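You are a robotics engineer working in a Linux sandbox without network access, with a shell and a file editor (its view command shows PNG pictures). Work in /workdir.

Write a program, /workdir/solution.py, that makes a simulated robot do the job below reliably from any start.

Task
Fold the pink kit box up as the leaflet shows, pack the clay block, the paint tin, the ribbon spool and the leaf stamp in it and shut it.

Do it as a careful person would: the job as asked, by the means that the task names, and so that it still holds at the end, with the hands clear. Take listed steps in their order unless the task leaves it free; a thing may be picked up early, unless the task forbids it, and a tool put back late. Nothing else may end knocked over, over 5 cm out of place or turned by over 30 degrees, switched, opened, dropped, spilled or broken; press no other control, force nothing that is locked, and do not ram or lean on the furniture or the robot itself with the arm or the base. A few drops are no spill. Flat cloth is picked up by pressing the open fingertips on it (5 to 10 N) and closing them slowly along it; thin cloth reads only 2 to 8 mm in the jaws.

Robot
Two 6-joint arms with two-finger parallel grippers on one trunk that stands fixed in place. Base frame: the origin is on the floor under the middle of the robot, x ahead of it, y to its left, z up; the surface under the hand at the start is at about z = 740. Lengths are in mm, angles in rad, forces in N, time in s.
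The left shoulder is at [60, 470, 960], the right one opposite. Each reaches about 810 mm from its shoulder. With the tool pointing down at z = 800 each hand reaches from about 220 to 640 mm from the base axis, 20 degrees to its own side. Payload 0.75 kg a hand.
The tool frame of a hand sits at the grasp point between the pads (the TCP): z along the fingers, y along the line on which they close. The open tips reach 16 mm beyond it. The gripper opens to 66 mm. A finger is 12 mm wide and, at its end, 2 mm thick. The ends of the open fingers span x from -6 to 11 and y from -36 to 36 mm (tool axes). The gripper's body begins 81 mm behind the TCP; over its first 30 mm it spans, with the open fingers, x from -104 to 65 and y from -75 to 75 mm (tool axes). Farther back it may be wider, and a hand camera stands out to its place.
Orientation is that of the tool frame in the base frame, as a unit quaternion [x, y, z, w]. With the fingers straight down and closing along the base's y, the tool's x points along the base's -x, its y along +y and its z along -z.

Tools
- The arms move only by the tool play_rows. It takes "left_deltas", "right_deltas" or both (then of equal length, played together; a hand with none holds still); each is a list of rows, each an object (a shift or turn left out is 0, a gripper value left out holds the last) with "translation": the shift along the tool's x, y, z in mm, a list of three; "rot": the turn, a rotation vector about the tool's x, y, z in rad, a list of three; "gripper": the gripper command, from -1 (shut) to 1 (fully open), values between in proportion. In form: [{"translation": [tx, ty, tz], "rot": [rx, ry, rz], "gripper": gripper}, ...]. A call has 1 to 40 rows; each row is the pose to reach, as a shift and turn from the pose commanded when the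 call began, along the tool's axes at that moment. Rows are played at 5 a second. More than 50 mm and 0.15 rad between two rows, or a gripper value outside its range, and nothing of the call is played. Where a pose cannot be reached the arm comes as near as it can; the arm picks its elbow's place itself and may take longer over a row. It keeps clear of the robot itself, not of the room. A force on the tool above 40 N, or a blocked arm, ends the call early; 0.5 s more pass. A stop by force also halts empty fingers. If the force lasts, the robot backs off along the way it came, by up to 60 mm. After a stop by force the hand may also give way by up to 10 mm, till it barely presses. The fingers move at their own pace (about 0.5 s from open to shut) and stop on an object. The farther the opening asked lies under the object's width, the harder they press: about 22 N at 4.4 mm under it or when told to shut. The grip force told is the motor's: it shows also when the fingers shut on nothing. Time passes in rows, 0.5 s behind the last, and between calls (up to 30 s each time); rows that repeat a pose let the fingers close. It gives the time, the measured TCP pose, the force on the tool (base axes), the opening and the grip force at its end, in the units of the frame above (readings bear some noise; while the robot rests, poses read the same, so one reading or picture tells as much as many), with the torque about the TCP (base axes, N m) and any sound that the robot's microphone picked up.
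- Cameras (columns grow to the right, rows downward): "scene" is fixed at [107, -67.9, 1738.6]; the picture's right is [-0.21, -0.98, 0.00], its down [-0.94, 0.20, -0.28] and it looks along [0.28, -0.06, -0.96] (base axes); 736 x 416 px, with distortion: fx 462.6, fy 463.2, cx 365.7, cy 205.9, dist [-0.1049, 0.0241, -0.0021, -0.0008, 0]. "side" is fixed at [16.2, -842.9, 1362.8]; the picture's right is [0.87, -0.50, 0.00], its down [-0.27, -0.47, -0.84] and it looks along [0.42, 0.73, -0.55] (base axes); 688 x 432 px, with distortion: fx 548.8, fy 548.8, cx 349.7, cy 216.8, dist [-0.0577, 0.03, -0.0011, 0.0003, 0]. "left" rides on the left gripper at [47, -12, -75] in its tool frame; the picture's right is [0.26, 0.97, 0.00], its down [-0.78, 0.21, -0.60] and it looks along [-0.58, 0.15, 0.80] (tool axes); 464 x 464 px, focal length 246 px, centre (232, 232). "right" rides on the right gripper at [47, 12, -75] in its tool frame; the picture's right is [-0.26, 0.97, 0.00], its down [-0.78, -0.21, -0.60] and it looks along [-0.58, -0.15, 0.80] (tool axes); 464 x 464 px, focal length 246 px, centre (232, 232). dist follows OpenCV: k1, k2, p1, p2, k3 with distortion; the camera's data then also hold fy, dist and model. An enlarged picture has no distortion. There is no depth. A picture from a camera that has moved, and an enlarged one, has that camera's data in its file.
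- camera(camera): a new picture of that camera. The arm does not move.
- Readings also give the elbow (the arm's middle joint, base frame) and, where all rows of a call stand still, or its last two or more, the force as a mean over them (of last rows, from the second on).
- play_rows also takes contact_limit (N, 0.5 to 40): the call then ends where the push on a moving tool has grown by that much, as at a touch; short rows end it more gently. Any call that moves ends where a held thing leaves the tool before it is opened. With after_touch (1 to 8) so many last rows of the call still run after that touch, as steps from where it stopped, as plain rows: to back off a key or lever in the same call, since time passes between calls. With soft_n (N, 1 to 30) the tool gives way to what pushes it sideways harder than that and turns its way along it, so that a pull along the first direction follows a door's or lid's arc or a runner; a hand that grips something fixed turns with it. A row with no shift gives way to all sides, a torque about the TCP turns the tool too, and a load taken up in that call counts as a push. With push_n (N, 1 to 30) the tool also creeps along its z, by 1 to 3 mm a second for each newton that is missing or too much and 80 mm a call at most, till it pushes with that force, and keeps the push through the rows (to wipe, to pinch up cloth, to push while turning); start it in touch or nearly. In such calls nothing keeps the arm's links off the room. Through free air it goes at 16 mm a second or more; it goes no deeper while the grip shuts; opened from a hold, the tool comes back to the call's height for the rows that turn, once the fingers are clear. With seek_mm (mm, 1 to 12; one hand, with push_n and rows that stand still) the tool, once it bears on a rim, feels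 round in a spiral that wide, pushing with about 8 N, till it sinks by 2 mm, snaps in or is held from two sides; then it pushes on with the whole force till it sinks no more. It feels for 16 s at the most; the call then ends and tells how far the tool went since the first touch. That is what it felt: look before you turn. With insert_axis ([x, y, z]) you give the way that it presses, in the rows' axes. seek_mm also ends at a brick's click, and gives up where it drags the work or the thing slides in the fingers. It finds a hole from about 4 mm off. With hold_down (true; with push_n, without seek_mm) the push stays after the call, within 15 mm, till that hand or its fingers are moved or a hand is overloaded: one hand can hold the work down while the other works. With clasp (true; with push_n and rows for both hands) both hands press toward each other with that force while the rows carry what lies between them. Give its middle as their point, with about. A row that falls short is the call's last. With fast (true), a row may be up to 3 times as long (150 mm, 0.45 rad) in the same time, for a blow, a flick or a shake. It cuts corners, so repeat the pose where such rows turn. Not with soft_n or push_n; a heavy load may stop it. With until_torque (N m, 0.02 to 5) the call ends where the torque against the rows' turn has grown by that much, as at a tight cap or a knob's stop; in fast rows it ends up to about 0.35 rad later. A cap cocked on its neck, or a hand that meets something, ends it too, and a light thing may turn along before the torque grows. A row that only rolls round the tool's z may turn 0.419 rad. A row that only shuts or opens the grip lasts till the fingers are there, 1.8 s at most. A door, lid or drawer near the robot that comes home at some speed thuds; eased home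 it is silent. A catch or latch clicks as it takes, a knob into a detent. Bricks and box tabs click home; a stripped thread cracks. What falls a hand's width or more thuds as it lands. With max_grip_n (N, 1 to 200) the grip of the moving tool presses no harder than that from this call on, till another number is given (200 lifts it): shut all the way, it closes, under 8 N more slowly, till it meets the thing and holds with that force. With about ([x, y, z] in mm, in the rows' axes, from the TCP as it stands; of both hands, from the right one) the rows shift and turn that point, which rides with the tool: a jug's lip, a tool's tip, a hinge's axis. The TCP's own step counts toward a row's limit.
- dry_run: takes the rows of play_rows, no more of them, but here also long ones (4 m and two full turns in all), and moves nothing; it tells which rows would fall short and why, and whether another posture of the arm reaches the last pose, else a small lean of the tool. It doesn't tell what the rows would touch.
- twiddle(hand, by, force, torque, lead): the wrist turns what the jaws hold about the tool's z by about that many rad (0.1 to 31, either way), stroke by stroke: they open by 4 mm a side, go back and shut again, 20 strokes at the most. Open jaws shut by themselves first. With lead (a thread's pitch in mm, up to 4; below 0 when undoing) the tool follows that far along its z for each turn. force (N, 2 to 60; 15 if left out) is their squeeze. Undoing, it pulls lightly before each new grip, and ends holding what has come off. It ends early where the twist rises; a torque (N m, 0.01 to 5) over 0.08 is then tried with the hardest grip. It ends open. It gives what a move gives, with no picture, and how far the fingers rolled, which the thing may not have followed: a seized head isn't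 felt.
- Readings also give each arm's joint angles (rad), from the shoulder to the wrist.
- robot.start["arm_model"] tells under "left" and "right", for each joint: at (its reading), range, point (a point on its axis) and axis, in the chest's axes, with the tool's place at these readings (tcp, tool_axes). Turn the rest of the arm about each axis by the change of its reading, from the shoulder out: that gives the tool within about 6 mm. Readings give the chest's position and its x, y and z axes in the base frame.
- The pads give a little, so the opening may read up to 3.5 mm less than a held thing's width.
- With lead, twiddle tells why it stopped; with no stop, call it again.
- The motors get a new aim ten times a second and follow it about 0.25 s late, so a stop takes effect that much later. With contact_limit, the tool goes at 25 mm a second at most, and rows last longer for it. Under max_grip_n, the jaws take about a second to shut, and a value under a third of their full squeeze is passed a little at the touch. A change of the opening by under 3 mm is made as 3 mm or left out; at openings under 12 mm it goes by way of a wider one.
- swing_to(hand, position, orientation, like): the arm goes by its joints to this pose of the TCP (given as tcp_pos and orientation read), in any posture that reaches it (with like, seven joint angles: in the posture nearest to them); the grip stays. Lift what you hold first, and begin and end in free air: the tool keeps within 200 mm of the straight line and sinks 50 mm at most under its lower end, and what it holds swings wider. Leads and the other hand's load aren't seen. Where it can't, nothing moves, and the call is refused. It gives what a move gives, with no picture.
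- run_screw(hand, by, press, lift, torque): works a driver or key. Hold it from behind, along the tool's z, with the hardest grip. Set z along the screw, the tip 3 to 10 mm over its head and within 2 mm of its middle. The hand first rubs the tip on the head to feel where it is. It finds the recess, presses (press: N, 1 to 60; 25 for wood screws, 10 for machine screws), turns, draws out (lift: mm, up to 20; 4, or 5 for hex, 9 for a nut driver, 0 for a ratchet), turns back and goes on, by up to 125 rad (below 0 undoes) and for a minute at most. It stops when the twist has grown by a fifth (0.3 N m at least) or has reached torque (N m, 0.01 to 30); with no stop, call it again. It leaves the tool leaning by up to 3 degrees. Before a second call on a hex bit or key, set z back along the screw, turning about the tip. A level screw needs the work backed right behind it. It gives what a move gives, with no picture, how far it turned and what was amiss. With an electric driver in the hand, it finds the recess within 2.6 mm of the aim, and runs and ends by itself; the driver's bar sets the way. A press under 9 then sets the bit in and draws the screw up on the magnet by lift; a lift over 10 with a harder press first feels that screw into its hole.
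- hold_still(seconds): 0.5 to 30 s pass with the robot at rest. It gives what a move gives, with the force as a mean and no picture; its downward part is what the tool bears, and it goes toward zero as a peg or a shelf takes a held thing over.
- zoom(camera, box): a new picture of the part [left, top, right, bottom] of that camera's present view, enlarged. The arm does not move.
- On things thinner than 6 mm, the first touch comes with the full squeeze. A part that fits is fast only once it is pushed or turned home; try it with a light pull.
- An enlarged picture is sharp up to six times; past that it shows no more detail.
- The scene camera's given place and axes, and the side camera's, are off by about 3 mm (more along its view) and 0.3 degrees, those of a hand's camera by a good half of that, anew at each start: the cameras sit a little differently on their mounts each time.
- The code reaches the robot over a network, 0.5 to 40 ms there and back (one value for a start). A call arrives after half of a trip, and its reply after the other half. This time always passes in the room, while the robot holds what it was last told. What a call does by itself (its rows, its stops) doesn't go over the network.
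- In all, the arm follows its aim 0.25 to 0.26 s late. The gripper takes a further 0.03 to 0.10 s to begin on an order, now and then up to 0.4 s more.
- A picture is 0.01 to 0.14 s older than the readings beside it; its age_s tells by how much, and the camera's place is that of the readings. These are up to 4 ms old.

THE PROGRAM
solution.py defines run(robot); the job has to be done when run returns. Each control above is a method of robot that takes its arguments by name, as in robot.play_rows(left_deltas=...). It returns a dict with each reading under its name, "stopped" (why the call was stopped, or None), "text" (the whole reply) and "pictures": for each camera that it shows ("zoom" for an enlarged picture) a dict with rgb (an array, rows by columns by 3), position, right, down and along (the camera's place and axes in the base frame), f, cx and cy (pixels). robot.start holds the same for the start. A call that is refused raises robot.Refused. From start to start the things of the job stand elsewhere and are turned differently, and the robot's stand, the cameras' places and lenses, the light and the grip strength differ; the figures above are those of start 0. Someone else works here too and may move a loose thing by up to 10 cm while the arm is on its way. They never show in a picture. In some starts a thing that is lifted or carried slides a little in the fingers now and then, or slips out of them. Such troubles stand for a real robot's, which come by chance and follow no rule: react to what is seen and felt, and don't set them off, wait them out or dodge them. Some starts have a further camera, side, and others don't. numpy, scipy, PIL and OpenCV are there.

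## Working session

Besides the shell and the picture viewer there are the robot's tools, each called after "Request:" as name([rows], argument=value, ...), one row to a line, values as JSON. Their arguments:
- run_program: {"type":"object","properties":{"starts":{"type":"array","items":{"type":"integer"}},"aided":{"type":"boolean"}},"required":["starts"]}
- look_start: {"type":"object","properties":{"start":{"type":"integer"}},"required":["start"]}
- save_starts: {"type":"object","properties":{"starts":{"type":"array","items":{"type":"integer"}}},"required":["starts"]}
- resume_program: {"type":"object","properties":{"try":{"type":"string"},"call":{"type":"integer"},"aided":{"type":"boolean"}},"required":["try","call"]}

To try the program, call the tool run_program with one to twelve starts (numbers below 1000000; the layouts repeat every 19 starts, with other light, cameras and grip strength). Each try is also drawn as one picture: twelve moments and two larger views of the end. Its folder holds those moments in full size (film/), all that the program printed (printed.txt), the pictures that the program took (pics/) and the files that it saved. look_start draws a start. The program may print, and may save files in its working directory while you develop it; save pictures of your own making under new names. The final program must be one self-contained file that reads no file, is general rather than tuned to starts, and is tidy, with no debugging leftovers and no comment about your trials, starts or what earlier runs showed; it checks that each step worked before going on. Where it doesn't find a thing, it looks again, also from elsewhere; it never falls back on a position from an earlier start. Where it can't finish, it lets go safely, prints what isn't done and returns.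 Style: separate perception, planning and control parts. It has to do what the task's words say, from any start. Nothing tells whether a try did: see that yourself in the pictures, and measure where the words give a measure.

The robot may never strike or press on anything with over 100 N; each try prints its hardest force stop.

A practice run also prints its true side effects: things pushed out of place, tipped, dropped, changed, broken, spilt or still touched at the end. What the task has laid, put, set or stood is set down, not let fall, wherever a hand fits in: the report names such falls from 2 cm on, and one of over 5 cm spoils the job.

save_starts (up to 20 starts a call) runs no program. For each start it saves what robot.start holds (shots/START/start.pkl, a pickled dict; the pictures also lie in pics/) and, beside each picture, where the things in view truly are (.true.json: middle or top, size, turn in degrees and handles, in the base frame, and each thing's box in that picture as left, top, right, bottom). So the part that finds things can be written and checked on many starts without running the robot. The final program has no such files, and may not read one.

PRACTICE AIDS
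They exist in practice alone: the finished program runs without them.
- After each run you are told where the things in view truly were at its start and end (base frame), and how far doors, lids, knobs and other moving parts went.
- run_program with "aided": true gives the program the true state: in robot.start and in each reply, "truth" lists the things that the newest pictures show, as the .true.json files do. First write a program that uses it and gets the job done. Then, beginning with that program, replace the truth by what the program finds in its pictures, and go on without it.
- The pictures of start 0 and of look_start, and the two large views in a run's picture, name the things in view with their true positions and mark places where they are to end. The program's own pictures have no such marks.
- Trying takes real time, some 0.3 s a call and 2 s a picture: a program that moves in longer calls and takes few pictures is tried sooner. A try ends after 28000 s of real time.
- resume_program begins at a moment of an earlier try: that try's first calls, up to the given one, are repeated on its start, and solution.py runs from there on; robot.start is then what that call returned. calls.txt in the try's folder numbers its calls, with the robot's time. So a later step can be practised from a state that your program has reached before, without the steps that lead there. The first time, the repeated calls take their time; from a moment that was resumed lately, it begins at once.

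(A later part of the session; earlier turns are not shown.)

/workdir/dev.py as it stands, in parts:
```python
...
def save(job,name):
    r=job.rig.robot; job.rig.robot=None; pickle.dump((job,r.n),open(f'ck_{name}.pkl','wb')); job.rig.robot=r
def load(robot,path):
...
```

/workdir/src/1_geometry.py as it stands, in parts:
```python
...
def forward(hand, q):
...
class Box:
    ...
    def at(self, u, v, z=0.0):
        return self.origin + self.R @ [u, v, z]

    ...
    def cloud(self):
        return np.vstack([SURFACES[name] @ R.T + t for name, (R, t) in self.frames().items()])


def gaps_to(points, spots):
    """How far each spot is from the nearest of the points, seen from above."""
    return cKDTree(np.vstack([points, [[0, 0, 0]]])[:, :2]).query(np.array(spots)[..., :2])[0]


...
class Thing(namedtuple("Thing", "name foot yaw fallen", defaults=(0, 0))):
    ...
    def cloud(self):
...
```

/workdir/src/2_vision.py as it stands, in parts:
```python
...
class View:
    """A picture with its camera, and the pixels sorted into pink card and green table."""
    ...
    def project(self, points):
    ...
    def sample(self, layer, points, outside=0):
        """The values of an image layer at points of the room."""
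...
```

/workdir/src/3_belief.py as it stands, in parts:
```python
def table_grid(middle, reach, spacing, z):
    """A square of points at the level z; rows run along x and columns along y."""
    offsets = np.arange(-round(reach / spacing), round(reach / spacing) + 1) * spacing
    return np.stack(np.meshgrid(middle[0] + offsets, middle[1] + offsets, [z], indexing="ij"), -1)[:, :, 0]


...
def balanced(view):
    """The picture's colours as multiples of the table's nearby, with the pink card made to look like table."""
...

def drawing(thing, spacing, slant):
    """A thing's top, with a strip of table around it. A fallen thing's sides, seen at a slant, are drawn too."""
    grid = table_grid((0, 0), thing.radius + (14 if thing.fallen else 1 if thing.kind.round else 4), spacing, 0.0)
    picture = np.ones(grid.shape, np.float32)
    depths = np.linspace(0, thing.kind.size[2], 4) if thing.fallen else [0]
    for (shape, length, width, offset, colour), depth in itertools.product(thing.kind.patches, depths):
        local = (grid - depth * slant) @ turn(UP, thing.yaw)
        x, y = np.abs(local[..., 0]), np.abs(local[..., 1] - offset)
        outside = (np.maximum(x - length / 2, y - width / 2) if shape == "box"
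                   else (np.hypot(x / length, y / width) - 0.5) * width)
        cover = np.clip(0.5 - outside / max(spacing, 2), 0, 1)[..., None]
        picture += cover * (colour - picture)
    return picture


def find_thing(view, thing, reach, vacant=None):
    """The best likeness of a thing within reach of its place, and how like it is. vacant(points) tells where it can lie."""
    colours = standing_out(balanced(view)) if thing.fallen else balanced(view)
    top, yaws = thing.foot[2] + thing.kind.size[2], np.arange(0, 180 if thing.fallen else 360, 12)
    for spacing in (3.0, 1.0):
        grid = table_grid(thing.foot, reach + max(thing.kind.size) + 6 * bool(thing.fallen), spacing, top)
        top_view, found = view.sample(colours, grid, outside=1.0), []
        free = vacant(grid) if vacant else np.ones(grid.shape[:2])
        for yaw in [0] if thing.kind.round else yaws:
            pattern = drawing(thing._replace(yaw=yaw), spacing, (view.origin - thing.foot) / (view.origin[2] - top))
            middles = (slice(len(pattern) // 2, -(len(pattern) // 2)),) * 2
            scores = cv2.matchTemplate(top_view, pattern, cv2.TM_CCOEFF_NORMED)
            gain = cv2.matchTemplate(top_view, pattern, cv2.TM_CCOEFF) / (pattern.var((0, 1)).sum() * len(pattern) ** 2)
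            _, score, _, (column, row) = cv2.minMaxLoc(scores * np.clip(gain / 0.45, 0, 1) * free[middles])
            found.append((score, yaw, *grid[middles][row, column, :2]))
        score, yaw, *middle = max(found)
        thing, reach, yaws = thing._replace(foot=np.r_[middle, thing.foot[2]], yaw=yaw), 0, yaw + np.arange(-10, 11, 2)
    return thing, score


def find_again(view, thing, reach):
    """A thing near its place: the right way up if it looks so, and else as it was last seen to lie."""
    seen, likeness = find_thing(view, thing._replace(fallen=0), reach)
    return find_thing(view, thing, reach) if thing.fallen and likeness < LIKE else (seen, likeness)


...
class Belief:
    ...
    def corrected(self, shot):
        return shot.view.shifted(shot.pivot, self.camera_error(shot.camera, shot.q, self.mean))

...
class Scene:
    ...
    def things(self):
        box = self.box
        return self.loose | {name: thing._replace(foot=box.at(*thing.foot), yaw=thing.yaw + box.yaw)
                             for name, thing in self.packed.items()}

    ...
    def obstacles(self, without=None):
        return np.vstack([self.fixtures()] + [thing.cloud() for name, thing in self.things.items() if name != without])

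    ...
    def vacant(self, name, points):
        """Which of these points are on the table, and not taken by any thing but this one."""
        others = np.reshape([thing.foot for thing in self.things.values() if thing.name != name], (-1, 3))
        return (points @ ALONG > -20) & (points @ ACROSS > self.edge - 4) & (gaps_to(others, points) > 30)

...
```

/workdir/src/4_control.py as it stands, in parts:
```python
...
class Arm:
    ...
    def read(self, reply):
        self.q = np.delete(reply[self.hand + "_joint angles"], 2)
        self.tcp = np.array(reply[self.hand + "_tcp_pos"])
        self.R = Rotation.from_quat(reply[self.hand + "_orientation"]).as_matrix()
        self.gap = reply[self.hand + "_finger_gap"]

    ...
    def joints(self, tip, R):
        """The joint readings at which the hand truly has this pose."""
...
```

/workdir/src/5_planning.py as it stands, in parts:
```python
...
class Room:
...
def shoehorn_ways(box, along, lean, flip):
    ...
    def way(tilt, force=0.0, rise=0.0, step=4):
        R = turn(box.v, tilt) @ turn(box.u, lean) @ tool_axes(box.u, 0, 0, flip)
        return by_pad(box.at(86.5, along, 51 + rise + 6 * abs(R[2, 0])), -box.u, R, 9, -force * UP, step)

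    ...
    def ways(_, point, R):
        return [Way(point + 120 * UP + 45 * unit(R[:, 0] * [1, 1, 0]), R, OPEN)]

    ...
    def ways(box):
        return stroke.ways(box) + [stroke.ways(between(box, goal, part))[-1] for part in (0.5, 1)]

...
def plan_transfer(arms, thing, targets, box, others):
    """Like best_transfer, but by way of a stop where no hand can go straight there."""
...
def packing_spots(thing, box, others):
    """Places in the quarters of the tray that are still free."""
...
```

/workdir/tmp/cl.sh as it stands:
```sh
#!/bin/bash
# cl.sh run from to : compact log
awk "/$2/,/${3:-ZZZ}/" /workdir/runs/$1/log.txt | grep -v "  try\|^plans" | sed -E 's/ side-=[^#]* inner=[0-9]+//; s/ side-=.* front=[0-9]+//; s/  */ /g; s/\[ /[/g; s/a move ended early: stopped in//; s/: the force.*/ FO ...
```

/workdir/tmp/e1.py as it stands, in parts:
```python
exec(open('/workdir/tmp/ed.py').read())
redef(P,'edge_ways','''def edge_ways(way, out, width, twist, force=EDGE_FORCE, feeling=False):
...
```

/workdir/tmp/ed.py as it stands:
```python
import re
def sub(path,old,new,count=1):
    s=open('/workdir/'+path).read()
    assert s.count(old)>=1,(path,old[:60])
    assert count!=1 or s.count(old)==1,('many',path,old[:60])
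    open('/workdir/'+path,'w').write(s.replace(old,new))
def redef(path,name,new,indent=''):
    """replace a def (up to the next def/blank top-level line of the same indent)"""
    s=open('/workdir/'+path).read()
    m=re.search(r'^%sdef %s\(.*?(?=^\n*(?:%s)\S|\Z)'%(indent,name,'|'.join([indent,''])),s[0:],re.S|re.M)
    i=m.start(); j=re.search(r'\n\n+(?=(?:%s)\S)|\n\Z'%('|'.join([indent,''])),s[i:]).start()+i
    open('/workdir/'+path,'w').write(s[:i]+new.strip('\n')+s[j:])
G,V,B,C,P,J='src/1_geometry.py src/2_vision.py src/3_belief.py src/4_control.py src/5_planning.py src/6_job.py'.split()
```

```bash
cd /workdir; sed -n '/^transfer ribbon/,/^transfer leaf/p' runs/079_start110/log.txt | tail -22 | grep -v "^thing\|  try" | sed -E 's/ side-=.* inner=[0-9]+//; s/  +/ /g' | cut -c1-170; sed -n '/^HOVER/,$p' src/5*.py; sed -n '/^class Room/,/^def best(/p' src/5*.py; grep -n "FINGER_BALLS\|BODY_BALLS\|FINGER_HULL" -A2 src/1*.py | head -30
```

```text
transfer ribbon spool [257.2 518. ] -> [224.6 275.4] right (120, 0, -10, 1) 61
#395 right n=12 tip [256.3 518.9] z81.1 miss [-0. -1.3 2.1] gap 65.9 F-8,6,0 g0 B[285. 297.7 151. ] back=13 wing-=90 wing+=89 flap=74
#397 right n=4 tip [255.7 516.1] z25.3 miss [-2.3 -1.7 -1.7] gap 65.9 F1,-2,3 g0 B[285. 297.7 151. ] back=13 wing-=90 wing+=89 flap=74
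#398 right n=3 tip [254.7 515.4] z2.9 miss [-3.6 -1.9 -4.2] gap 65.9 F-4,1,2 g0 B[285. 297.7 151. ] back=13 wing-=90 wing+=89 flap=74
#399 right n=4 tip [255.6 514.4] z1.7 miss [-3.6 -0.6 -5.4] gap 50.8 F-7,4,2 g8 B[285. 297.7 151. ] back=13 wing-=90 wing+=89 flap=74
#400 right n=3 tip [259. 515.3] z35.3 miss [-0.6 1.1 -1.7] gap 50.8 F-1,-0,-4 g8 B[285. 297.7 151. ] back=13 wing-=90 wing+=89 flap=74
#401 right n=11 tip [223.7 274.9] z79.8 miss [-1. -0.3 -2. ] gap 50.8 F11,-2,-2 g8 B[285. 297.7 151. ] back=13 wing-=90 wing+=89 flap=74
look right 279 0.97 sur 1.2 [ 0.8 -0.6 0. ] [ 0. -0. 0.] [-0.4 0.3 -0.1 1.6 -1.7 -0.3 0.1 -0.1] 
#403 right n=8 tip [222.4 273.2] z8.7 miss [-2.6 -0.4 -1.2] gap 50.8 F0,0,4 g8 B[285. 297.7 151. ] back=13 wing-=90 wing+=89 flap=74
#404 right n=9 tip [225.5 274.7] z81.5 miss [ 0.6 0.9 -0.3] gap 61.2 F-1,0,-4 g0 B[280.7 294.9 151. ] back=13 wing-=90 wing+=89 flap=74
chose True 1 {}
#406 right n=15 tip [-86.3 452.6] z238.8 miss [-1. -1. -1.2] gap 65.9 F5,-3,1 g0 B[280.7 294.9 151. ] back=13 wing-=90 wing+=89 flap=74
chose True 1 {}
transfer leaf stamp [339.1 508.7] -> [317.1 330.8] right (180, 0, -30, 1) -1
HOVER, TAKING_SLACK, LEAVING_SLACK, SWEEP_MARGIN = 72.0, 22.0, 9.0, 9.0
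Grip = namedtuple("Grip", "closing pitch lean flip")  # closing counts from the thing's length


def squared(thing, grip):
    """The grip once the closing jaws have turned the thing square between them."""
    return grip if thing.kind.round else grip._replace(closing=90 * round(grip.closing / 90))


def grip_width(thing, grip):
    return thing.kind.size[0 if squared(thing, grip).closing % 180 == 0 else 1]


def grip_ways(thing, grip, slack, rise):
    """Down around a thing, with the fingers `slack` wider than it."""
    R = tool_axes(heading(thing.yaw + grip.closing), *grip[1:])
    gap = min(OPEN, grip_width(thing, grip) + slack)
    tip = thing.foot + (6 + 6 * abs(R[2, 0]) + gap / 2 * abs(R[2, 1])) * UP
    return [Way(tip + rise * UP, R, gap), Way(tip + (thing.kind.size[2] + 2) * UP, R, gap, step=20, firm=(R[:, 1],)), Way(tip, R, gap, step=8)]


def putting_ways(thing, grip):
    """Down with a thing till it stands."""
    *above, down = (way._replace(gap=0) for way in grip_ways(thing, grip, 0, 40 if thing.foot[2] == TABLE_Z else HOVER))
    return above + [down, down._replace(push=-2 * UP)]


def leaving_ways(thing, grip):
    high, low, down = grip_ways(thing, grip, LEAVING_SLACK, HOVER)
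    return [down] * 3 + [low._replace(step=10), high]


def grips(thing):
    closings = range(0, 360, 30) if thing.kind.round else (90, 270) if thing.kind.size[0] > 56 else range(0, 360, 90)
    skews, pitches = ((0,), (0,)) if thing.kind.round else ((0, 16, -16), (0, 8, -8))
    return [Grip(closing + skew, pitch, lean, 1)
            for closing, skew, pitch, lean in itertools.product(closings, skews, pitches, LEANS + (38, -38, 45, -45))]


def grip_cost(thing, grip):
    skew, lengthwise = grip.closing - squared(thing, grip).closing, grip_width(thing, grip) > min(thing.kind.size[:2])
    return abs(grip.lean) / 4 + abs(grip.pitch) + abs(skew) * 0.7 + 3 * lengthwise


def best_transfer(arms, thing, targets, room):
    """A stroke that takes the thing, its grip, and the target where the same grip sets it down.

    targets are pairs of the thing as it is to lie and the cost of that.
    """
    def stroke(hand, grip, slack, cost):
        return Stroke(hand, partial(grip_ways, grip=grip, slack=slack, rise=HOVER), cost)

    takes = feasible(arms, [stroke(hand, grip, TAKING_SLACK, grip_cost(thing, grip))
                            for hand in HANDS for grip in grips(thing)], thing, room)
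    choice, best_score = None, -np.inf
    for take in takes[:12]:
        grip = squared(thing, take.stroke.ways.keywords["grip"])
        for target, cost in sorted(targets, key=lambda pair: pair[1]):
            cost += abs((target.yaw - thing.yaw + 180) % 360 - 180) / 60
            if take.score + BEST_SCORE - cost > best_score + 1:
                for put in feasible(arms, [stroke(take.stroke.hand, grip, LEAVING_SLACK, cost)], target, room):
                    if take.score + put.score > best_score:
                        choice, best_score = (take.stroke, grip, target), take.score + put.score
    if choice is None:
        raise NoRoom(f"no hand can take the {thing.name} to its place")
    return choice


def plan_transfer(arms, thing, targets, box, others):
    """Like best_transfer, but by way of a stop where no hand can go straight there."""
    room = Room(np.vstack([others, standing(box.cloud())]))
    try:
        return best_transfer(arms, thing, targets, room)
    except NoRoom:
        for stop in stops(thing, box, others):
            with contextlib.suppress(NoRoom):
                first = best_transfer(arms, thing, turned(stop, 0), room)
                best_transfer(arms, first[2], targets, room)
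                return first
        raise


def turned(thing, cost):
    return [(thing._replace(yaw=thing.yaw + twist), cost) for twist in range(-180, 180, 30)]


def table_spots(spacing):
    return [on_table(along, across) for along in np.arange(20, WALL - 55, spacing)
            for across in np.arange(170, 640, spacing)]


def parking_spots(thing, swept, others):
    """Places on the table, within reach, that are clear of what the box will sweep and of other things."""
    spots = table_spots(12)
    rooms = np.minimum(gaps_to(swept, spots) - SWEEP_MARGIN - 7, gaps_to(others, spots) - 12) - thing.radius
    reaches = cdist(spots, list(SHOULDER.values())).min(1)
    costs = cdist(spots, [thing.foot])[:, 0] / 25 - np.minimum(rooms, 20) / 4 + np.maximum(reaches - 620, 0) / 10
    return [target for spot, room, reach, cost in zip(spots, rooms, reaches, costs)
            if room > 0 and reach < 730 and spot[0] > CHEST + 100
            for target in turned(thing._replace(foot=spot), cost)]


def stops(thing, box, others):
    """Places on the bare table or the middle of the flat card: those nearest to both shoulders, then some near the thing."""
    spots, card = table_spots(28), box.cloud()
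    clear = gaps_to(np.vstack([others, standing(card)]), spots) > thing.radius + 25
    bare = gaps_to(card, spots) > thing.radius + 10
    on_card = np.abs(box.local(np.array(spots))[:, :2] - [40, 0]).max(1) < 55
    spots = np.array([np.r_[spot[:2], box.floor(spot)] for spot, good in zip(spots, clear & (bare | on_card))
                      if good and spot[0] > CHEST + 100]).reshape(-1, 3)
    reaches = cdist(spots, list(SHOULDER.values()))
    costs = (reaches.max(1), cdist(spots, [thing.foot])[:, 0] + 3 * np.maximum(reaches.min(1) - 690, 0))
    return [thing._replace(foot=spot) for cost in costs for spot in spots[np.argsort(cost)[:12]]]


def packing_spots(thing, box, others):
    """Places in the quarters of the tray that are still free."""
    targets = []
    for u, v, du, dv in itertools.product((-42, 28), (-38, 38), (0, -7, 7), (0, -6, 6)):
        for twist in range(0, 360, 30 if thing.kind.size[0] < 56 else 90):
            target = thing._replace(foot=box.at(u + du, v + dv, CARD), yaw=box.yaw + twist)
            room = min(box.room_left(target), gaps_to(others, target.cloud()).min() - 4)
            if room > 4:
                targets.append((target, np.hypot(du, dv) / 6 - min(room, 12) / 2))
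    return targets
class Room:
    """What a hand must keep clear of. Its fingers may come up to what is touchable."""

    def __init__(self, solid, touchable=NOTHING):
        far = [[0.0, 0.0, 0.0]]
        self.for_fingers = cKDTree(np.vstack([solid, far]))
        self.for_body = cKDTree(np.vstack([solid, touchable, far]))

    def headroom(self, tips):
        """How far a thing that is held at these points stays above what lies below it."""
        points = self.for_body.data
        below = np.where(cdist(tips[:, :2], points[:, :2]) < 42, points[:, 2], TABLE_Z)
        return np.min(tips[:, 2] - below.max(1)) - 14

    def clearance(self, centres, radii):
        """How far the spheres of some postures stay outside the margins, at the least."""
        fingers, body = centres[:, :FINGERS], centres[:, FINGERS:]
        chest = np.maximum(centres[..., 0] - CHEST, centres[..., 2] - 860)
        return min(np.min(np.minimum(chest - 15, WALL - 8 - centres @ ALONG) - radii),
                   np.min(self.for_fingers.query(fingers)[0] - radii[:, :FINGERS]),
                   np.min(np.minimum(self.for_body.query(body)[0], body[..., 2] - TABLE_Z) - radii[:, FINGERS:]) - 6)


def standing(cloud):
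    return cloud[cloud[:, 2] > TABLE_Z + 7]


def apart(one, other):
    """How far two arms' spheres stay outside their margin."""
    (a, a_radii), (b, b_radii) = one, other
    return np.min(cdist(a.reshape(-1, 3), b.reshape(-1, 3)) - a_radii.reshape(-1, 1) - b_radii.ravel()) - 15


def feasible(arms, strokes, subject, room):
    """The strokes that can be reached and keep clear, best first."""
    plans = []
    for stroke in strokes:
        ways = stroke.ways(subject)
        ways = ways[:-1:1 + len(ways) // 14] + [way for way in ways if way.folds or way.dwell] + ways[-1:]
        if not all(comfortable(inverse(stroke.hand, way.tip - way.R @ TIP, way.R)) for way in ways):
            continue
        try:
            rows = [Row(arms[stroke.hand].joints(way.tip, way.R), way.gap, NO_FORCE) for way in ways]
        except Trouble:
            continue
        q = np.array([row.q for row in rows])
        slack = min(np.min(q - JOINT_LOW), np.min(JOINT_HIGH - q))
        spheres = arms[stroke.hand].spheres(rows)
        clearance = room.clearance(*spheres)
        if slack > 0 and clearance > 0:
            plans.append(Plan(min(clearance, 12) + 40 * min(slack, 0.3) - stroke.cost, stroke, spheres))
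    return sorted(plans, key=lambda plan: -plan.score)


def best(plans):
139:FINGER_BALLS = np.array([[3, 1.5, 12, 4], [3, 4, 0, 7], [2, 8, -18, 12], [13, 14, -42, 14],
140-                         [-13, 14, -42, 14], [14, 14, -62, 14], [-14, 14, -62, 14]], float)
141:BODY_BALLS = np.array([[0, -54, -90, 25], [0, -20, -92, 28], [0, 20, -92, 28], [0, 54, -90, 25],
142-                       [47, 0, -84, 22], [-45, 0, -112, 24], [-82, 0, -115, 30],
143-                       [0, 0, -125, 40], [0, 0, -165, 38], [0, 0, -200, 42]], float)
144:FINGER_HULL = np.array([(x, y, z) for xs, ys, z in (((-5, 11), (-2, 4), 18), ((-28, 28), (-2, 27), -47), ((-28, 28), (-2, 27), -62))
145-                        for x in xs for y in ys], float)
146-
--
151:    finger = FINGER_BALLS + [0, gap / 2, 0, 0]
152:    local = np.vstack([finger, finger * [1, -1, 1, 1], BODY_BALLS])
153-    forearm = np.linspace(posture.wrist, posture.elbow, 7)[1:]
154-    return (np.vstack([posture.tcp + local[:, :3] @ posture.R.T, forearm]),
```

```bash
cd /workdir; W=130 tmp/cl.sh 079_start117 'STAGE pack' | sed 's/ B\[.*//' | head -34; W=130 tmp/cl.sh 079_start114 'STAGE pack' | sed 's/ B\[.*//' | grep "^transfer clay\|z[0-9] \|z1[0-9] " | head -12; grep -n "^KINDS" -A14 src/1*.py | cut -c1-150
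```

```text
STAGE pack
transfer clay block [542 196] -> [294 260] L (270, 0, -10, 1) 75
#386 L [542 197. ] z80 miss [1. -0 1] gap 65 F-1,9,1 g0
thing clay block 25 [543 196] 76 0.74
#388 L [543 196] z26 miss [0 -0 -0] gap 65 F-0,-2,3 g0
#389 L [545 200. ] z18 miss [3 -1 11] gap 65 F0,5,16 g0
#390 L [546 200] z74 miss [1 0 0] gap 65 F0,1,-4 g0
chose True 1 {}
#392 L [439 27] z169 miss [0 1 -0] gap 65 F1,-7,0 g0
chose True 1 {}
thing paint tin 9 [561 261] 0 0.91
thing leaf stamp 9 [257 552] 344 0.87
thing ribbon spool 9 [170 556] 0 0.82
thing clay block 9 [544 201] 76 0.87
transfer clay block [544 201] -> [294 261. ] L (270, 0, -10, 1) 75
#394 L [543 200] z80 miss [-0 -0 1] gap 65 F-1,9,-1 g0
thing clay block 25 [546 200] 76 0.69
#396 L [547 200. ] z26 miss [0 0 -0] gap 65 F0,-2,2 g0
#397 L [548 203] z18 miss [3 -0 11] gap 65 F-1,10,16 g0
#398 L [552. 203] z74 miss [2 2. 0] gap 65 F0,-1,-4 g0
chose True 1 {}
#400 L [439 29] z170 miss [1 0 0] gap 65 F-0,-6,-1 g0
chose True 1 {}
thing paint tin 9 [562 264] 0 0.91
thing leaf stamp 9 [257 553] 344 0.88
thing ribbon spool 9 [170 556] 0 0.82
thing clay block 9 [546 206. ] 76 0.85
transfer clay block [546 206. ] -> [301 259] L (270, 8, -10, 1) 75
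#402 L [546 207] z85 miss [1. -0 1] gap 65 F-1,8,1 g0
thing clay block 25 [548 206] 76 0.67
#404 L [549 207] z31 miss [0 0 -0] gap 65 F-1,-2,3 g0
#405 L [549 207] z14 miss [1 -0 2] gap 65 F-1,0,6 g0
#406 L [550 209] z15 miss [3 -0 3] gap 47 F-1,1,8 g7
#407 L [551 206] z42 miss [1 1 0] gap 35 F0,0,-5 g0
transfer clay block [545 201] -> [295 259] L (90, 0, 0, 1) -32
#365 L [555 198] z17 miss [3 -1 11] gap 65 F0,3,15 g0
transfer clay block [553 198] -> [295 259] L (270, 0, 10, 1) 328
#373 L [556 203] z18 miss [3 -1 11] gap 65 F-1,5,14 g0
transfer clay block [555 203] -> [295 259] L (270, 0, 10, 1) 328
#381 L [558. 206] z18 miss [2 -0 11] gap 65 F-1,9,16 g0
transfer clay block [556 207] -> [295 259] L (270, 0, 10, 1) 328
#389 L [561. 213] z18 miss [5 -1 11. ] gap 65 F-1,1,14 g0
transfer clay block [557 211] -> [295 259] L (270, 0, 10, 1) 328
#398 L [559 212] z5 miss [-0 0 -1] gap 65 F-1,-3,3 g0
#399 L [561. 211] z4 miss [0 2 -2] gap 49 F-0,-2,6 g6
#403 L [294 257. ] z7 miss [-2 1 -2] gap 49 F2,5,4 g6
287:KINDS = {
288-    "clay block": Kind((75, 50, 18), False, 6, [("box", 75, 50, 0, WHITE), ("box", 75, 9, 20.5, BLUE)]),
289-    "paint tin": Kind((46, 46, 19), True, 12, [("oval", 46, 46, 0, BLUE), ("oval", 35, 35, 0, WHITE)]),
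290-    "ribbon spool": Kind((52, 52, 18), True, 8, [("oval", 52, 52, 0, WHITE), ("oval", 48, 48, 0, YELLOW)]),
291-    "leaf stamp": Kind((50, 34, 19), False, 12, [("box", 50, 34, 0, (2.0, 1.55, 1.3)),
292-                                                 ("oval", 37, 20, 0, (0.9, 1.2, 0.85))]),
293-}
294-
295-
296-def ways_to_lie(kind):
297-    """A thing the right way up, and then as it may lie after a fall, when it is known by its outline alone."""
298-    length, width, height = kind.size
299-    return [kind] + [kind._replace(size=size, patches=[("oval" if kind.round else "box", *size[:2], 0, WHITE)])
300-                     for size in ((length, width, height), (length, height, width)) if size[2] < 40]
301-
```

```bash
cd /workdir; grep -n "" runs/079_start117/calls.txt | sed -n '1,3p' | cut -c1-150; ls runs/079_start117/pics | grep png | tail -60 | head -24 | tr '\n' ' '; python3 - <<'EOF'
import os; os.chdir('/tmp')
exec(open('/workdir/dev.py').read())
for s in ('117','114'):
    job,n=pickle.load(open('/workdir/runs/079_start%s/ck_lift.pkl'%s,'rb')); print(n,job.scene.loose['clay block'])
EOF
grep -c "" runs/079_start117/calls.txt; grep "camera" runs/079_start117/calls.txt | awk '$1>400 && $1<450' | cut -c1-80
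```

```text
1:1 0.9 s swing_to
2:2 1.6 s swing_to
3:3 4.0 s play_rows
371_right.png 374_scene.png 377_right.png 381_right.png 385_left.png 386_right.png 389_scene.png 392_right.png 396_right.png 400_left.png 401_right.png 404_scene.png 406_left.png 410_scene.png 413_right.png 420_left.png 421_right.png 424_scene.png 426_left.png 430_left.png 432_scene.png 434_left.png 438_left.png 440_scene.png 385 Thing(name='clay block', foot=array([522.2, 244.8, 740. ]), yaw=np.int64(76), fallen=0)
361 Thing(name='clay block', foot=array([528.2, 243.8, 740. ]), yaw=np.int64(182), fallen=0)
509
401 980.7 s camera
403 986.6 s camera
409 999.4 s camera
411 1003.5 s camera
413 1009.1 s camera
417 1013.6 s camera
419 1017.6 s camera
421 1023.4 s camera
425 1028.0 s camera
427 1032.1 s camera
429 1037.8 s camera
435 1050.6 s camera
437 1054.7 s camera
439 1060.2 s camera
443 1064.7 s camera
445 1068.6 s camera
447 1074.4 s camera
```

```bash
cd /workdir; python3 - <<'EOF'
from PIL import Image
import json
ims=[Image.open('runs/079_start117/pics/%s.png'%f).convert('RGB') for f in ('426_left','430_left','434_left')]
s=Image.new('RGB',(464*3,464))
for k,i in enumerate(ims): s.paste(i,(464*k,0))
s.save('tmp/a.png')
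EOF
ls runs/079_start117/pics | grep "^426\|^424"
```

```text
424_scene.json
424_scene.png
426_left.json
426_left.png
```

View /workdir/tmp/a.png

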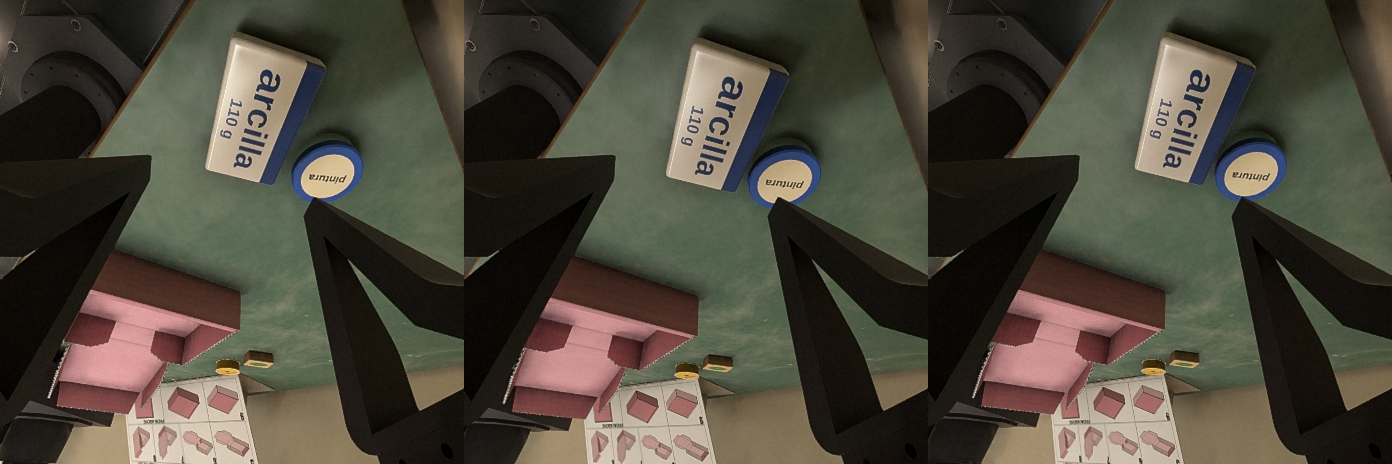

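```bash
cd /workdir; cat > tmp/ov.py <<'EOF'
import os,json; os.chdir('/tmp')
exec(open('/workdir/dev.py').read())
from PIL import Image
def view_of(path):
    d=json.load(open(path+'.json')); d=dict(d); d['rgb']=np.array(Image.open(path+'.png').convert('RGB')); return View(d)
EOF
cat > tmp/t1.py <<'EOF'
exec(open('/workdir/tmp/ov.py').read())
D='/workdir/runs/079_start117/'; job,n=pickle.load(open(D+'ck_lift.pkl','rb')); B=job.scene.belief; A=job.arms['left']
print(json.load(open(D+'pics/426_left.json')))
take,grip,target=plan_transfer(job.arms,job.scene.things['clay block'],packing_spots(job.scene.things['clay block'],job.box,job.scene.obstacles('clay block')),job.box,job.scene.obstacles('clay block'))
w=take.ways(job.scene.things['clay block']); q=A.joints(w[0].tip,w[0].R); v=view_of(D+'pics/426_left'); v=B.corrected(Shot('left',v,q,forward('left',q).tcp))
im=np.array(Image.open(D+'pics/426_left.png').convert('RGB')); im=cv2.resize(im,None,fx=3,fy=3)
for name in ('clay block','paint tin'):
    t=job.scene.things[name]; s,l=find_again(v,t,25); print(name,t.foot,s.foot,s.yaw,l)
    for th,c in ((t,(255,0,0)),(s,(0,255,255))):
        for p in th.cloud():
            if p[2]>755: x=v.project(p)*3; cv2.circle(im,(int(x[0]),int(x[1])),2,c,-1)
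for sg in (1,-1): x=v.project(w[-1].tip+sg*33*w[-1].R[:,1]+12*UP)*3; cv2.circle(im,(int(x[0]),int(x[1])),7,(255,255,0),-1)
Image.fromarray(im[:750,450:1250]).save('/workdir/tmp/a.png')
EOF
python3 tmp/t1.py; sed -n '/^class Thing/,/^def gaps_to/p' src/1*.py
```

```text
{'position': [524.5, 306.2, 904.3], 'right': [0.9985, 0.0008, -0.0553], 'down': [0.0396, -0.7084, 0.7048], 'along': [-0.0386, -0.7059, -0.7073], 'f': 245.5, 'cx': 232.0, 'cy': 232.0, 'age_s': 0.12}
clay block [522.2 244.8 740. ] [523.2 245.8 740. ] 76 0.7382409572601318
paint tin [582.1 211.9 740. ] [583.1 210.9 740. ] 0 0.9218498468399048
class Thing(namedtuple("Thing", "name foot yaw fallen", defaults=(0, 0))):
    """One of the things to pack; foot is the middle of its underside, and `fallen` picks one of its ways to lie."""

    @property
    def kind(self):
        return ways_to_lie(KINDS[self.name])[self.fallen]

    @property
    def radius(self):
        length, width, _ = self.kind.size
        return (length if self.kind.round else np.hypot(length, width)) / 2

    def cloud(self):
        length, width, height = self.kind.size
        angles = np.linspace(0, 2 * np.pi, 32, endpoint=False)
        rim = np.c_[np.cos(angles), np.sin(angles)]
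        if not self.kind.round:
            rim /= np.abs(rim).max(1, keepdims=True)
        local = np.vstack([np.c_[rim * scale * [length / 2, width / 2], np.full(len(rim), z)]
                           for scale, z in ((1, 3), (1, height / 2), (1, height), (0.5, height))])
        return self.foot + local @ turn(UP, self.yaw).T
```

View /workdir/tmp/a.png

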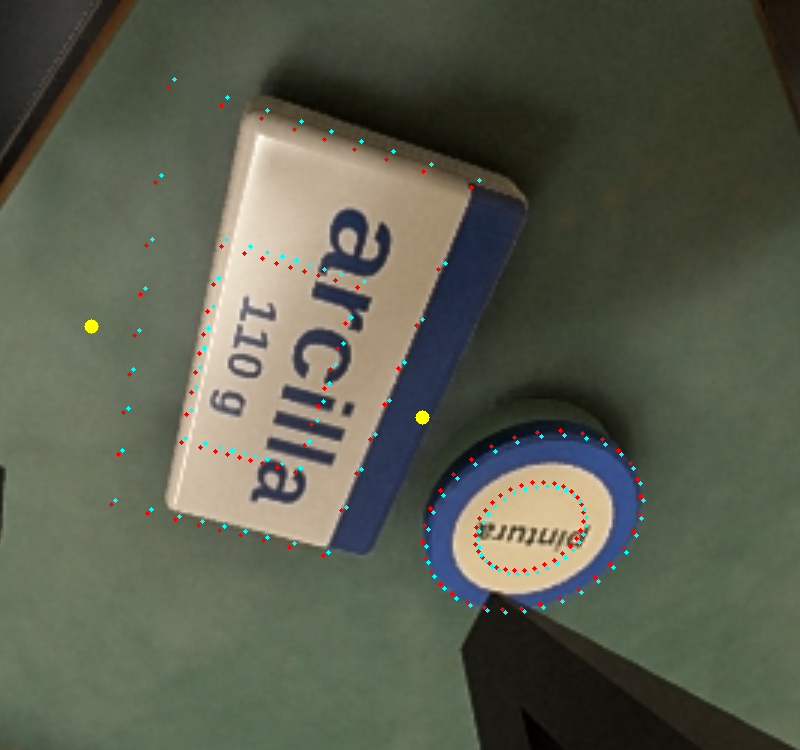

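```bash
cd /workdir; grep -n "^WHITE\|BLUE =" src/1*.py; cat > tmp/t2.py <<'EOF'
exec(open('/workdir/tmp/ov.py').read())
def fine(colours,view,thing,yaws,f,reach=14):
    top=thing.foot[2]+18; grid=table_grid(thing.foot,reach+75,1.0,top); tv=f(view.sample(colours,grid,outside=1.0)); out=[]
    for yaw in yaws:
        p=f(drawing(thing._replace(yaw=yaw),1.0,np.zeros(3))); out.append(cv2.minMaxLoc(cv2.matchTemplate(tv,p,cv2.TM_CCOEFF_NORMED))[1])
    return max(out)
lin=lambda x:x; lg=lambda x:np.log(np.maximum(x,0.3)).astype(np.float32)
def chroma(x):
    l=lg(x); m=l.mean(2,keepdims=True); return (m+2.5*(l-m)).astype(np.float32)
for s in (110,111,112,114,115,116,117,118,119):
    D='/workdir/runs/079_start%d/'%s; job,n=pickle.load(open(D+'ck_lift.pkl','rb')); B=job.scene.belief
    names=[l.split() for l in open(D+'calls.txt')]; pics=sorted(f[:-4] for f in glob.glob(D+'pics/*.png') if not os.path.basename(f).startswith('000'))
    k=sum(1 for l in names if int(l[0])<=n and l[3]=='camera')-1; pic=pics[k]
    v=view_of(pic); v=B.corrected(Shot('scene',v,None,v.origin)); t=job.scene.things['clay block']; c=balanced(v)
    print(s,os.path.basename(pic),st(t.foot),t.yaw%360,*['%.2f/%.2f'%tuple(fine(c,v,t,t.yaw+a+np.arange(-6,7,3),f) for a in (0,180)) for f in (lin,lg,chroma)])
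EOF
python3 tmp/t2.py
```

```text
285:WHITE, BLUE, YELLOW = (2.3, 2.0, 2.3), (0.72, 0.8, 1.4), (2.4, 1.7, 0.3)
110 408_scene [542.3 204.6] 270 0.94/0.93 0.95/0.91 0.93/0.75
111 382_scene [558.6 287.2] 356 0.94/0.93 0.94/0.91 0.92/0.77
112 410_scene [556.5 214.5] 236 0.94/0.93 0.95/0.92 0.92/0.77
114 401_scene [545.9 201.1] 182 0.92/0.92 0.93/0.91 0.90/0.76
115 383_scene [547.3 201.1] 194 0.94/0.93 0.95/0.91 0.94/0.76
116 406_scene [548.7 203.9] 340 0.94/0.92 0.94/0.91 0.93/0.76
117 424_scene [542.3 196.1] 76 0.90/0.85 0.88/0.85 0.73/0.81
118 385_scene [568.5 253.3] 6 0.93/0.92 0.91/0.89 0.89/0.76
119 386_scene [549.4 207.4] 354 0.95/0.93 0.95/0.92 0.94/0.77
```

```bash
cd /workdir; cat > tmp/e2.py <<'EOF'
exec(open('/workdir/tmp/ed.py').read())
sub(B,'''def drawing(thing''','''def tinted(colours):
    """A balanced picture on a scale that stresses the hues, so that dark stripes count too."""
    logs = np.log(np.maximum(colours, 0.3))
    return np.float32(2.5 * logs - 1.5 * logs.mean(2, keepdims=True))


def drawing(thing''')
sub(B,'''            _, score, _, (column, row) = cv2.minMaxLoc(scores * np.clip(gain / 0.45, 0, 1) * free[middles])
            found.append((score, yaw, *grid[middles][row, column, :2]))
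        score, yaw, *middle = max(found)
''','''            scores *= np.clip(gain / 0.45, 0, 1) * free[middles]
            hues = cv2.matchTemplate(tinted_view, tinted(pattern), cv2.TM_CCOEFF_NORMED)
            _, merit, _, (column, row) = cv2.minMaxLoc(scores * (1 + hues))
            found.append((merit, scores[row, column], yaw, *grid[middles][row, column, :2]))
        _, score, yaw, *middle = max(found)
''')
sub(B,'''        free = vacant(grid) if vacant else np.ones(grid.shape[:2])
''','''        tinted_view, free = tinted(top_view), vacant(grid) if vacant else np.ones(grid.shape[:2])
''')
sub(P,"gaps_to(others, spots) - 12) - thing.radius","gaps_to(others, spots) - 18) - thing.radius")
sub(P,"box.at(86.5, along, 51 + rise","box.at(84.5, along, 51.5 + rise")
EOF
python3 tmp/e2.py; python3 tmp/t1.py | tail -2; W=150 tmp/cl.sh 079_start113 'STAGE roll' | sed 's/ g[0-9]* / /g' | grep -v "^thing" | head -40; grep -h "^#" runs/079_start113/log.txt | sed -n '/top=/p' | sed -E 's/^(#[0-9]+).*\] (side.*)/\1 \2/' | uniq -f1 | head -20
```

```text
clay block [522.2 244.8 740. ] [523.2 245.8 740. ] 76 0.73824096
paint tin [582.1 211.9 740. ] [583.1 210.9 740. ] 0 0.92184985
STAGE roll
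pair ('L', {'along': -42, 'lean': 0, 'flip': -1}) ('R', {'along': -45, 'lean': -20, 'flip': 1})
#140 R [185 372] z70 miss [0 2 1] gap 66 F-6,1,1 B[226 285 136. ]
#141 L [406 195] z86 miss [3 0 1. ] gap 53 F-2,5,2 B[226 285 136. ]
look L 96 0.93 sur 1 [-1 0 -0] [0 0 -0] [0 0 -0. 0 -0. -0] 
look R 348 1 sur 0 [0 0 0] [-0. 0. 0.] [-0 0. -0. 0. -0. 0] 
#144 R [179 372] z6 miss [-3 -2 0] gap 65 F-6,-1,28 B[227. 286 136. ]
#145 L [354 194] z54 miss [-1 -1 1. ] gap 58 F1,-5,-6 R [179 372] z6 miss [-3 -2 0] gap 65 F-6,0,24 B[227. 286 136. ] top=2
#146 L [342 193] z56 miss [-2 -1 0] gap 62 F3,-6,-5 R [180. 372] z6 miss [-3 -2 0] gap 65 F-5,1,24 B[227. 286 136. ] top=2
#147 L [330 192] z58 miss [-3 -1 -1. ] gap 65 F2,-4,-2 R [180. 372] z6 miss [-3 -2 0] gap 65 F-4,-1,25 B[227. 286 136. ] top=3
#148 L [319 193] z59 miss [-2 0 -3] gap 65 F2,-5,-6 R [180. 372] z6 miss [-3 -2 0] gap 65 F-4,-1,24 B[227. 286 136. ]
#149 L [316 195] z62 miss [-3. -1 -2] gap 65 F2,1,-6 R [180. 372] z6 miss [-3 -2 0] gap 65 F-4,-1,24 B[227. 286 136. ]
#150 R [180 360] z8 miss [-1 -4 0] gap 39 F-10,-3,21 B[227. 287 136. ]
#151 L [315 203] z64 miss [-1 -2 1] gap 65 F1,6,3 R [180 360] z8 miss [-1. -4. 0] gap 39 F-12,-2,21 B[227 287 136. ]
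#152 L [317 212] z62 miss [-1 -1 0] gap 65 F0,6,4 R [180 360] z8 miss [-0 -3 0] gap 39 F-11,-1,21 B[227 287 136. ]
#153 L [317 220] z61 miss [-2 -1 -0] gap 66 F1,8,3 R [180 360] z8 miss [-0 -3 0] gap 39 F-12,-2,21 B[227 287 136. ]
#154 L [305 220] z61 miss [-3. -1 -1] gap 63 F4,11,5 R [181 360] z8 miss [-0 -3 0] gap 39 F-11,-4,22 B[227 287 136. ]
#155 L [301 220] z61 miss [-3 -1 0] gap 62 F3,13,9 R [181 360] z8 miss [-0 -3 0] gap 39 F-11,-4,21 B[227 287 136. ]
#156 L [298 219] z55 miss [-3 -1. -1] gap 58 F3,14,10 R [181 361] z8 miss [-0 -3 0] gap 39 F-8,-5,23 B[228 287 136. ]
#157 L [296 220] z51 miss [-1. 1 -3] gap 54 F2,6,1 R [181 361] z8 miss [0 -3 0] gap 39 F-10,-3,27 B[228 287 136. ]
#158 L [296 220] z51 miss [0 2 -4] gap 55 F5,1,-0 R [181 361] z8 miss [0 -3 0] gap 39 F-10,-3,27 B[228 287 136. ]
#159 L [296 220] z51 miss [1 4 -6] gap 55 F6,-3,-2 R [181 361] z8 miss [0 -3 0] gap 39 F-10,-4,25 B[228 287 136. ]
#160 L [292 220] z48 miss [4 6 -6] gap 49 F5,6,-0 R [181 361] z8 miss [0 -3 0] gap 39 F-13,-3,22 B[228 287 136. ]
#161 L [291 221] z48 miss [6 8. -6] gap 50 F7,7,1 R [181 361] z8 miss [0 -3 0] gap 39 F-12,-4,22 B[228 287 136. ]
#162 L [291 221] z49 miss [8 9 -6] gap 50 F8,8,0 R [181 361] z8 miss [0 -3 0] gap 39 F-13,-4,24 B[228 287 136. ]
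#163 R [181 367] z7 miss [-0 -2 0] gap 51 F4,-0,18 B[228 287 136. ]
#164 L [285 216] z49 miss [-0 -0 -0] gap 59 F-0,3,5 R [181 368. ] z7 miss [-0 -2 0] gap 51 F5,1,16 B[228 287 136. ]
#165 L [284 215] z43 miss [0 1 -1. ] gap 57 F1,3,4 R [181 368. ] z7 miss [-0 -2 0] gap 51 F7,-1,15 B[228 287 136. ]
#166 L [285. 216.] z35 miss [2 2 -2] gap 57 F-1,-4,7 R [181 368. ] z7 miss [-0 -2 0. ] gap 51 F9,-1,15 B[228 287 136. ]
#167 L [289 212] z30 miss [5. 4 0] gap 66 F-0,6,7 R [181 368] z7 miss [-0 -2 0. ] gap 51 F7,-0,13 B[228 287 136. ]
#168 L [287 213] z28 miss [6 4 -1] gap 66 F1,7,7 R [181 368] z7 miss [-1. -2 0] gap 51 F6,0,13 B[228 287 136. ]
#169 L [294 215] z27 miss [6 5 -2] gap 66 F1,6,6 R [181. 368] z7 miss [-1 -3. 0] gap 51 F6,-0,12 B[228 287 136. ]
#170 L [301 219] z26 miss [6 7 -3] gap 66 F0,7,6 R [181. 368.] z7 miss [-1 -3. 0] gap 51 F5,0,13 B[228 287 136. ]
#171 L [305 225] z26 miss [6 9 -5] gap 66 F1,8,5 R [180 368] z7 miss [-1 -3 0] gap 51 F5,-0,13 B[228 287 136. ]
#172 L [307 233] z26 miss [5 9 -6] gap 66 F0,6,4 R [180 368] z7 miss [-1 -3 0] gap 51 F5,0,14 B[228 287 136. ]
#173 L [309 242. ] z27 miss [5 10 -7] gap 66 F0,10,5 R [180 368. ] z7 miss [-1 -3 0] gap 51 F5,0,14 B[227 288 136. ]
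T STOP  row 2 (L hand): the held thing L the tool
#174 L [299 243. ] z27 miss [-0 -0 0] gap 52 F-0,-4,2 R [180 368] z8 miss [0 -0 0] gap 51 F-5,0,6 B[227. 287 136. ]
T STOP  row 3 (L hand): the held thing L the tool
#175 L [299. 241] z22 miss [-0. -0 0] gap 43 F1,7,-1 R [180 368. ] z8 miss [-0 -0 -0] gap 52 F-5,1,6 B[227. 287 136. ]
#130 side-=71 side+=73 frontE-=65 frontE+=66 front=38 top=10 inner=8
#145 side-=66 side+=68 frontE-=74 frontE+=75 front=58 top=2
#146 side-=66 side+=68 frontE-=78 frontE+=79 front=66 top=2
#147 side-=66 side+=68 frontE-=83 frontE+=83 front=75 top=3
#148 side-=66 side+=68 frontE-=86 frontE+=86 front=83 top=3 inner=2
#149 side-=66 side+=68 frontE-=87 frontE+=87 front=84 top=3 inner=2
#150 side-=92 side+=68 frontE-=90 frontE+=87 front=85 top=4 inner=3
#151 side-=92 side+=70 frontE-=90 frontE+=88 front=85 top=4 inner=3
#152 side-=92 side+=79 frontE-=90 frontE+=88 front=84 top=3 inner=3
#153 side-=92 side+=91 frontE-=90 frontE+=89 front=84 top=3 inner=2
#154 side-=92 side+=92 frontE-=90 frontE+=90 front=90 top=12 inner=10
#155 side-=92 side+=92 frontE-=90 frontE+=90 front=90 top=20 inner=12
#156 side-=92 side+=92 frontE-=90 frontE+=90 front=90 top=36 inner=13
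#157 side-=92 side+=92 frontE-=90 frontE+=90 front=90 top=50 inner=12
#160 side-=92 side+=92 frontE-=90 frontE+=90 front=90 top=64 inner=12
#161 side-=92 side+=92 frontE-=90 frontE+=90 front=90 top=64 inner=11
#162 side-=92 side+=92 frontE-=90 frontE+=90 front=90 top=65 inner=11
#163 side-=92 side+=92 frontE-=90 frontE+=90 front=90 top=65 inner=10
#164 side-=88 side+=88 frontE-=90 frontE+=90 front=90 top=68 inner=10
#165 side-=89 side+=89 frontE-=90 frontE+=90 front=90 top=82 inner=11
```

```bash
cd /workdir; sed -n '/^def astride/,/^def lid_lift_ways/p' src/5*.py
```

```text
def astride(inner, outer, lean, flip):
    """The way that has one fingertip at each of two points."""
    span = inner - outer
    pitch = np.degrees(np.arcsin(unit(span)[2]))
    return Way((inner + outer) / 2, tool_axes(unit(span * [1, 1, 0]), pitch, lean, flip), np.linalg.norm(span))


def prop_ways(box, along, lean, flip):
    """One finger presses on the base while the other stands the right-hand wall upright, and lets it go again."""
    def way(height, gap, push=NO_FORCE, step=5):
        R = tool_axes(box.v, np.interp(gap, (36, OPEN), (-10, -3)), lean, flip)
        return by_pad(box.at(along, -52, CARD + height + 6 * abs(R[2, 0])), -box.v, R, gap, push, step)

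    pressing = -HOLD_FORCE * UP
    return (named("down", [way(62, OPEN), way(8, OPEN, step=20), way(0, OPEN, pressing)])
            + named("in", [way(0, gap, pressing) for gap in steps(OPEN, 36, 4.5)])
            + named("out", [way(0, gap, pressing) for gap in steps(36, 52, 4.5)]))


def roll_ways(box, along, lean, flip):
    """One finger raises the front wall and rolls its top over the ears.

    The other stands the left-hand wall upright till its ear is caught, then goes round the corner and backs
    the front wall. Last both shut low down, and lift a little so that the tabs slide over the base.
    """
    def touch(front, top, inner, lever):
        """The point (u, z) of the inner wall at which the finger pushes, and the direction of the push."""
        out, up = np.eye(2)
        point = [91.5, CARD / 2] + 48.5 * swing(out, up, front) + 7 * swing(out, up, front + top)
        return point + lever * swing(out, up, front + top + inner), swing(out, up, front + top + inner + 90)

    def way(bends, v, span, tilt, force, backed=False):
        point, normal = touch(*bends)
        u, z = point - (3 + 4 * abs(normal[0]) * (not backed)) * normal
        pad, push = box.at(u, v, z), force * (normal[0] * box.u * (not backed) + normal[1] * UP)
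        return astride(pad, pad + box.R @ span(u, z), tilt, flip)._replace(push=push, step=7, firm=EVERY_WAY)

    def at_side(bends, v, tilt, force, width=43):
        return way(bends, v, lambda u, z: [np.clip(74 - u, -24, 10), width, np.clip(38 - z, -44, -16)], tilt, force)

    def over(bent, width, side_force):
        bends = (91, bent, inner + 8, np.interp(bent, (max(top, 40), 92), (lever, 34)))
        rolling = at_side(bends, 44, np.interp(bent, (top + 16, 90), (along, -10)), 8, width)
        return rolling._replace(push=rolling.push - side_force * box.v, firm=(box.u, UP))

    def squeeze(u, z, gap, pitch, push, firm=()):
        return Way(box.at(u, 44, z), tool_axes(-box.u, pitch, lean, flip), gap, box.R @ push, 4, firm)

    front, top, inner = (max(box.angles[name], 4) for name in ("front", "top", "inner"))
    lever, force = (np.interp(top + inner, (30, 80), ends) for ends in ((28, 10), (3, 8)))
    first, *rising = [at_side((bent, top, inner, lever), 71, along, force) for bent in np.r_[front, steps(front, 84, 10)]]
    beside = first._replace(tip=first.tip - 19 * unit(first.push), push=NO_FORCE, firm=(), step=20)
    clear = beside._replace(tip=beside.tip + 22 * box.u)
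    rising = [clear._replace(tip=clear.tip + 48 * UP), clear, beside, first._replace(firm=())] + rising
    catching = [at_side((84, top, inner, lever), v, along, force) for v in steps(71, 44, 9)]
    catching += [over(bent, 43, 4) for bent in np.r_[top + 8, steps(top + 8, 68, 14)]]
    rolled = max(inner + 10, 24)
    rolling = [over(bent, 54, 0) for bent in (68, 80, 92)]
    rolling += [way((91, 94, rolled, 36), 44, lambda u, z: [64 * np.cos(angle), 64 * np.sin(angle), -15],
                    np.interp(angle, (0, 1.3), (lean, -10)), 9) for angle in np.radians(np.linspace(75, 0, 6))]
    rolling += [way((90, 94, bent, 37), 44, lambda u, z: [93 - u, 0, (u - 93) / 4], lean, 10, True)
                for bent in (rolled + 2, max(rolled + 2, 36))]
    rolling[-1] = rolling[-1]._replace(dwell=SETTING_TIME)
    rolling += [squeeze(76, z, 37, pitch, (0, 0, -12), EVERY_WAY)
                for z, pitch in ((20, 8), (15, 4), (11, 2), (7, 0)) if z < 48 - 0.7 * rolled]
    rolling += [squeeze(80, 6, 28, 0, (0, 0, -9), (UP,)), squeeze(84, 6, 18, 0, (0, 0, -4), (box.v,))]
    return (named("raise", rising) + named("catch", catching) + named("roll", rolling)
            + named("squeeze", [squeeze(88, 6, 0, 0, (8, 0, lift)) for lift in (-3, 0, 3, 3, 3, 3)])
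            + named("release", [squeeze(88, 6, gap, 0, (0, 0, -down)) for gap, down in ((0, 22), (0, 22), (0, 12), (24, 6))]))


def seat_ways(box, along, lean, flip, u):
    """Shut fingers press on top of the rolled wall and then on its inner edge, which drives the tabs into their slots."""
    R, ways = tool_axes(box.v, lean, 0, flip), []
    for top in (box.at(u, along, 52), box.at(u - 3, along, 52)):
        ways += [Way(top + 7 * UP, R, 0, step=9, firm=(box.u,)), Way(top, R, 0, -10 * UP, 4),
                 Way(top, R, 0, -22 * UP), Way(top, R, 0, -22 * UP), Way(top, R, 0), Way(top + 7 * UP, R, 0)]
    above = Way(box.at(u, along, 76), R, 0, step=12)
    return [above] + ways + [above]


def wall_grip_ways(box, along, lean, flip):
    """The fingers take the rolled front wall from above."""
    R, tip = tool_axes(box.u, 0, lean, flip), box.at(88, along, 28)
    return [Way(tip + 50 * UP, R, 34), Way(tip, R, 34, step=15), Way(tip, R, 0), Way(tip, R, 0)]


def pinch_ways(box, along, lean, flip):
    """The fingers pinch the foot of the rolled wall, which brings its tabs over their slots."""
    R = tool_axes(box.u, 0, lean, flip)
    foot = Way(box.at(87, along, 4 + 6 * abs(R[2, 0])), R, 34, step=4)
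    above = foot._replace(tip=foot.tip + 72 * UP, step=20)
    return ([above, foot._replace(tip=foot.tip + 8 * UP, step=15), foot._replace(firm=EVERY_WAY)]
            + [foot._replace(gap=0)] * 4 + [foot] * 2 + [above])


def lid_lift_ways(box, along, lean, flip, last):
```

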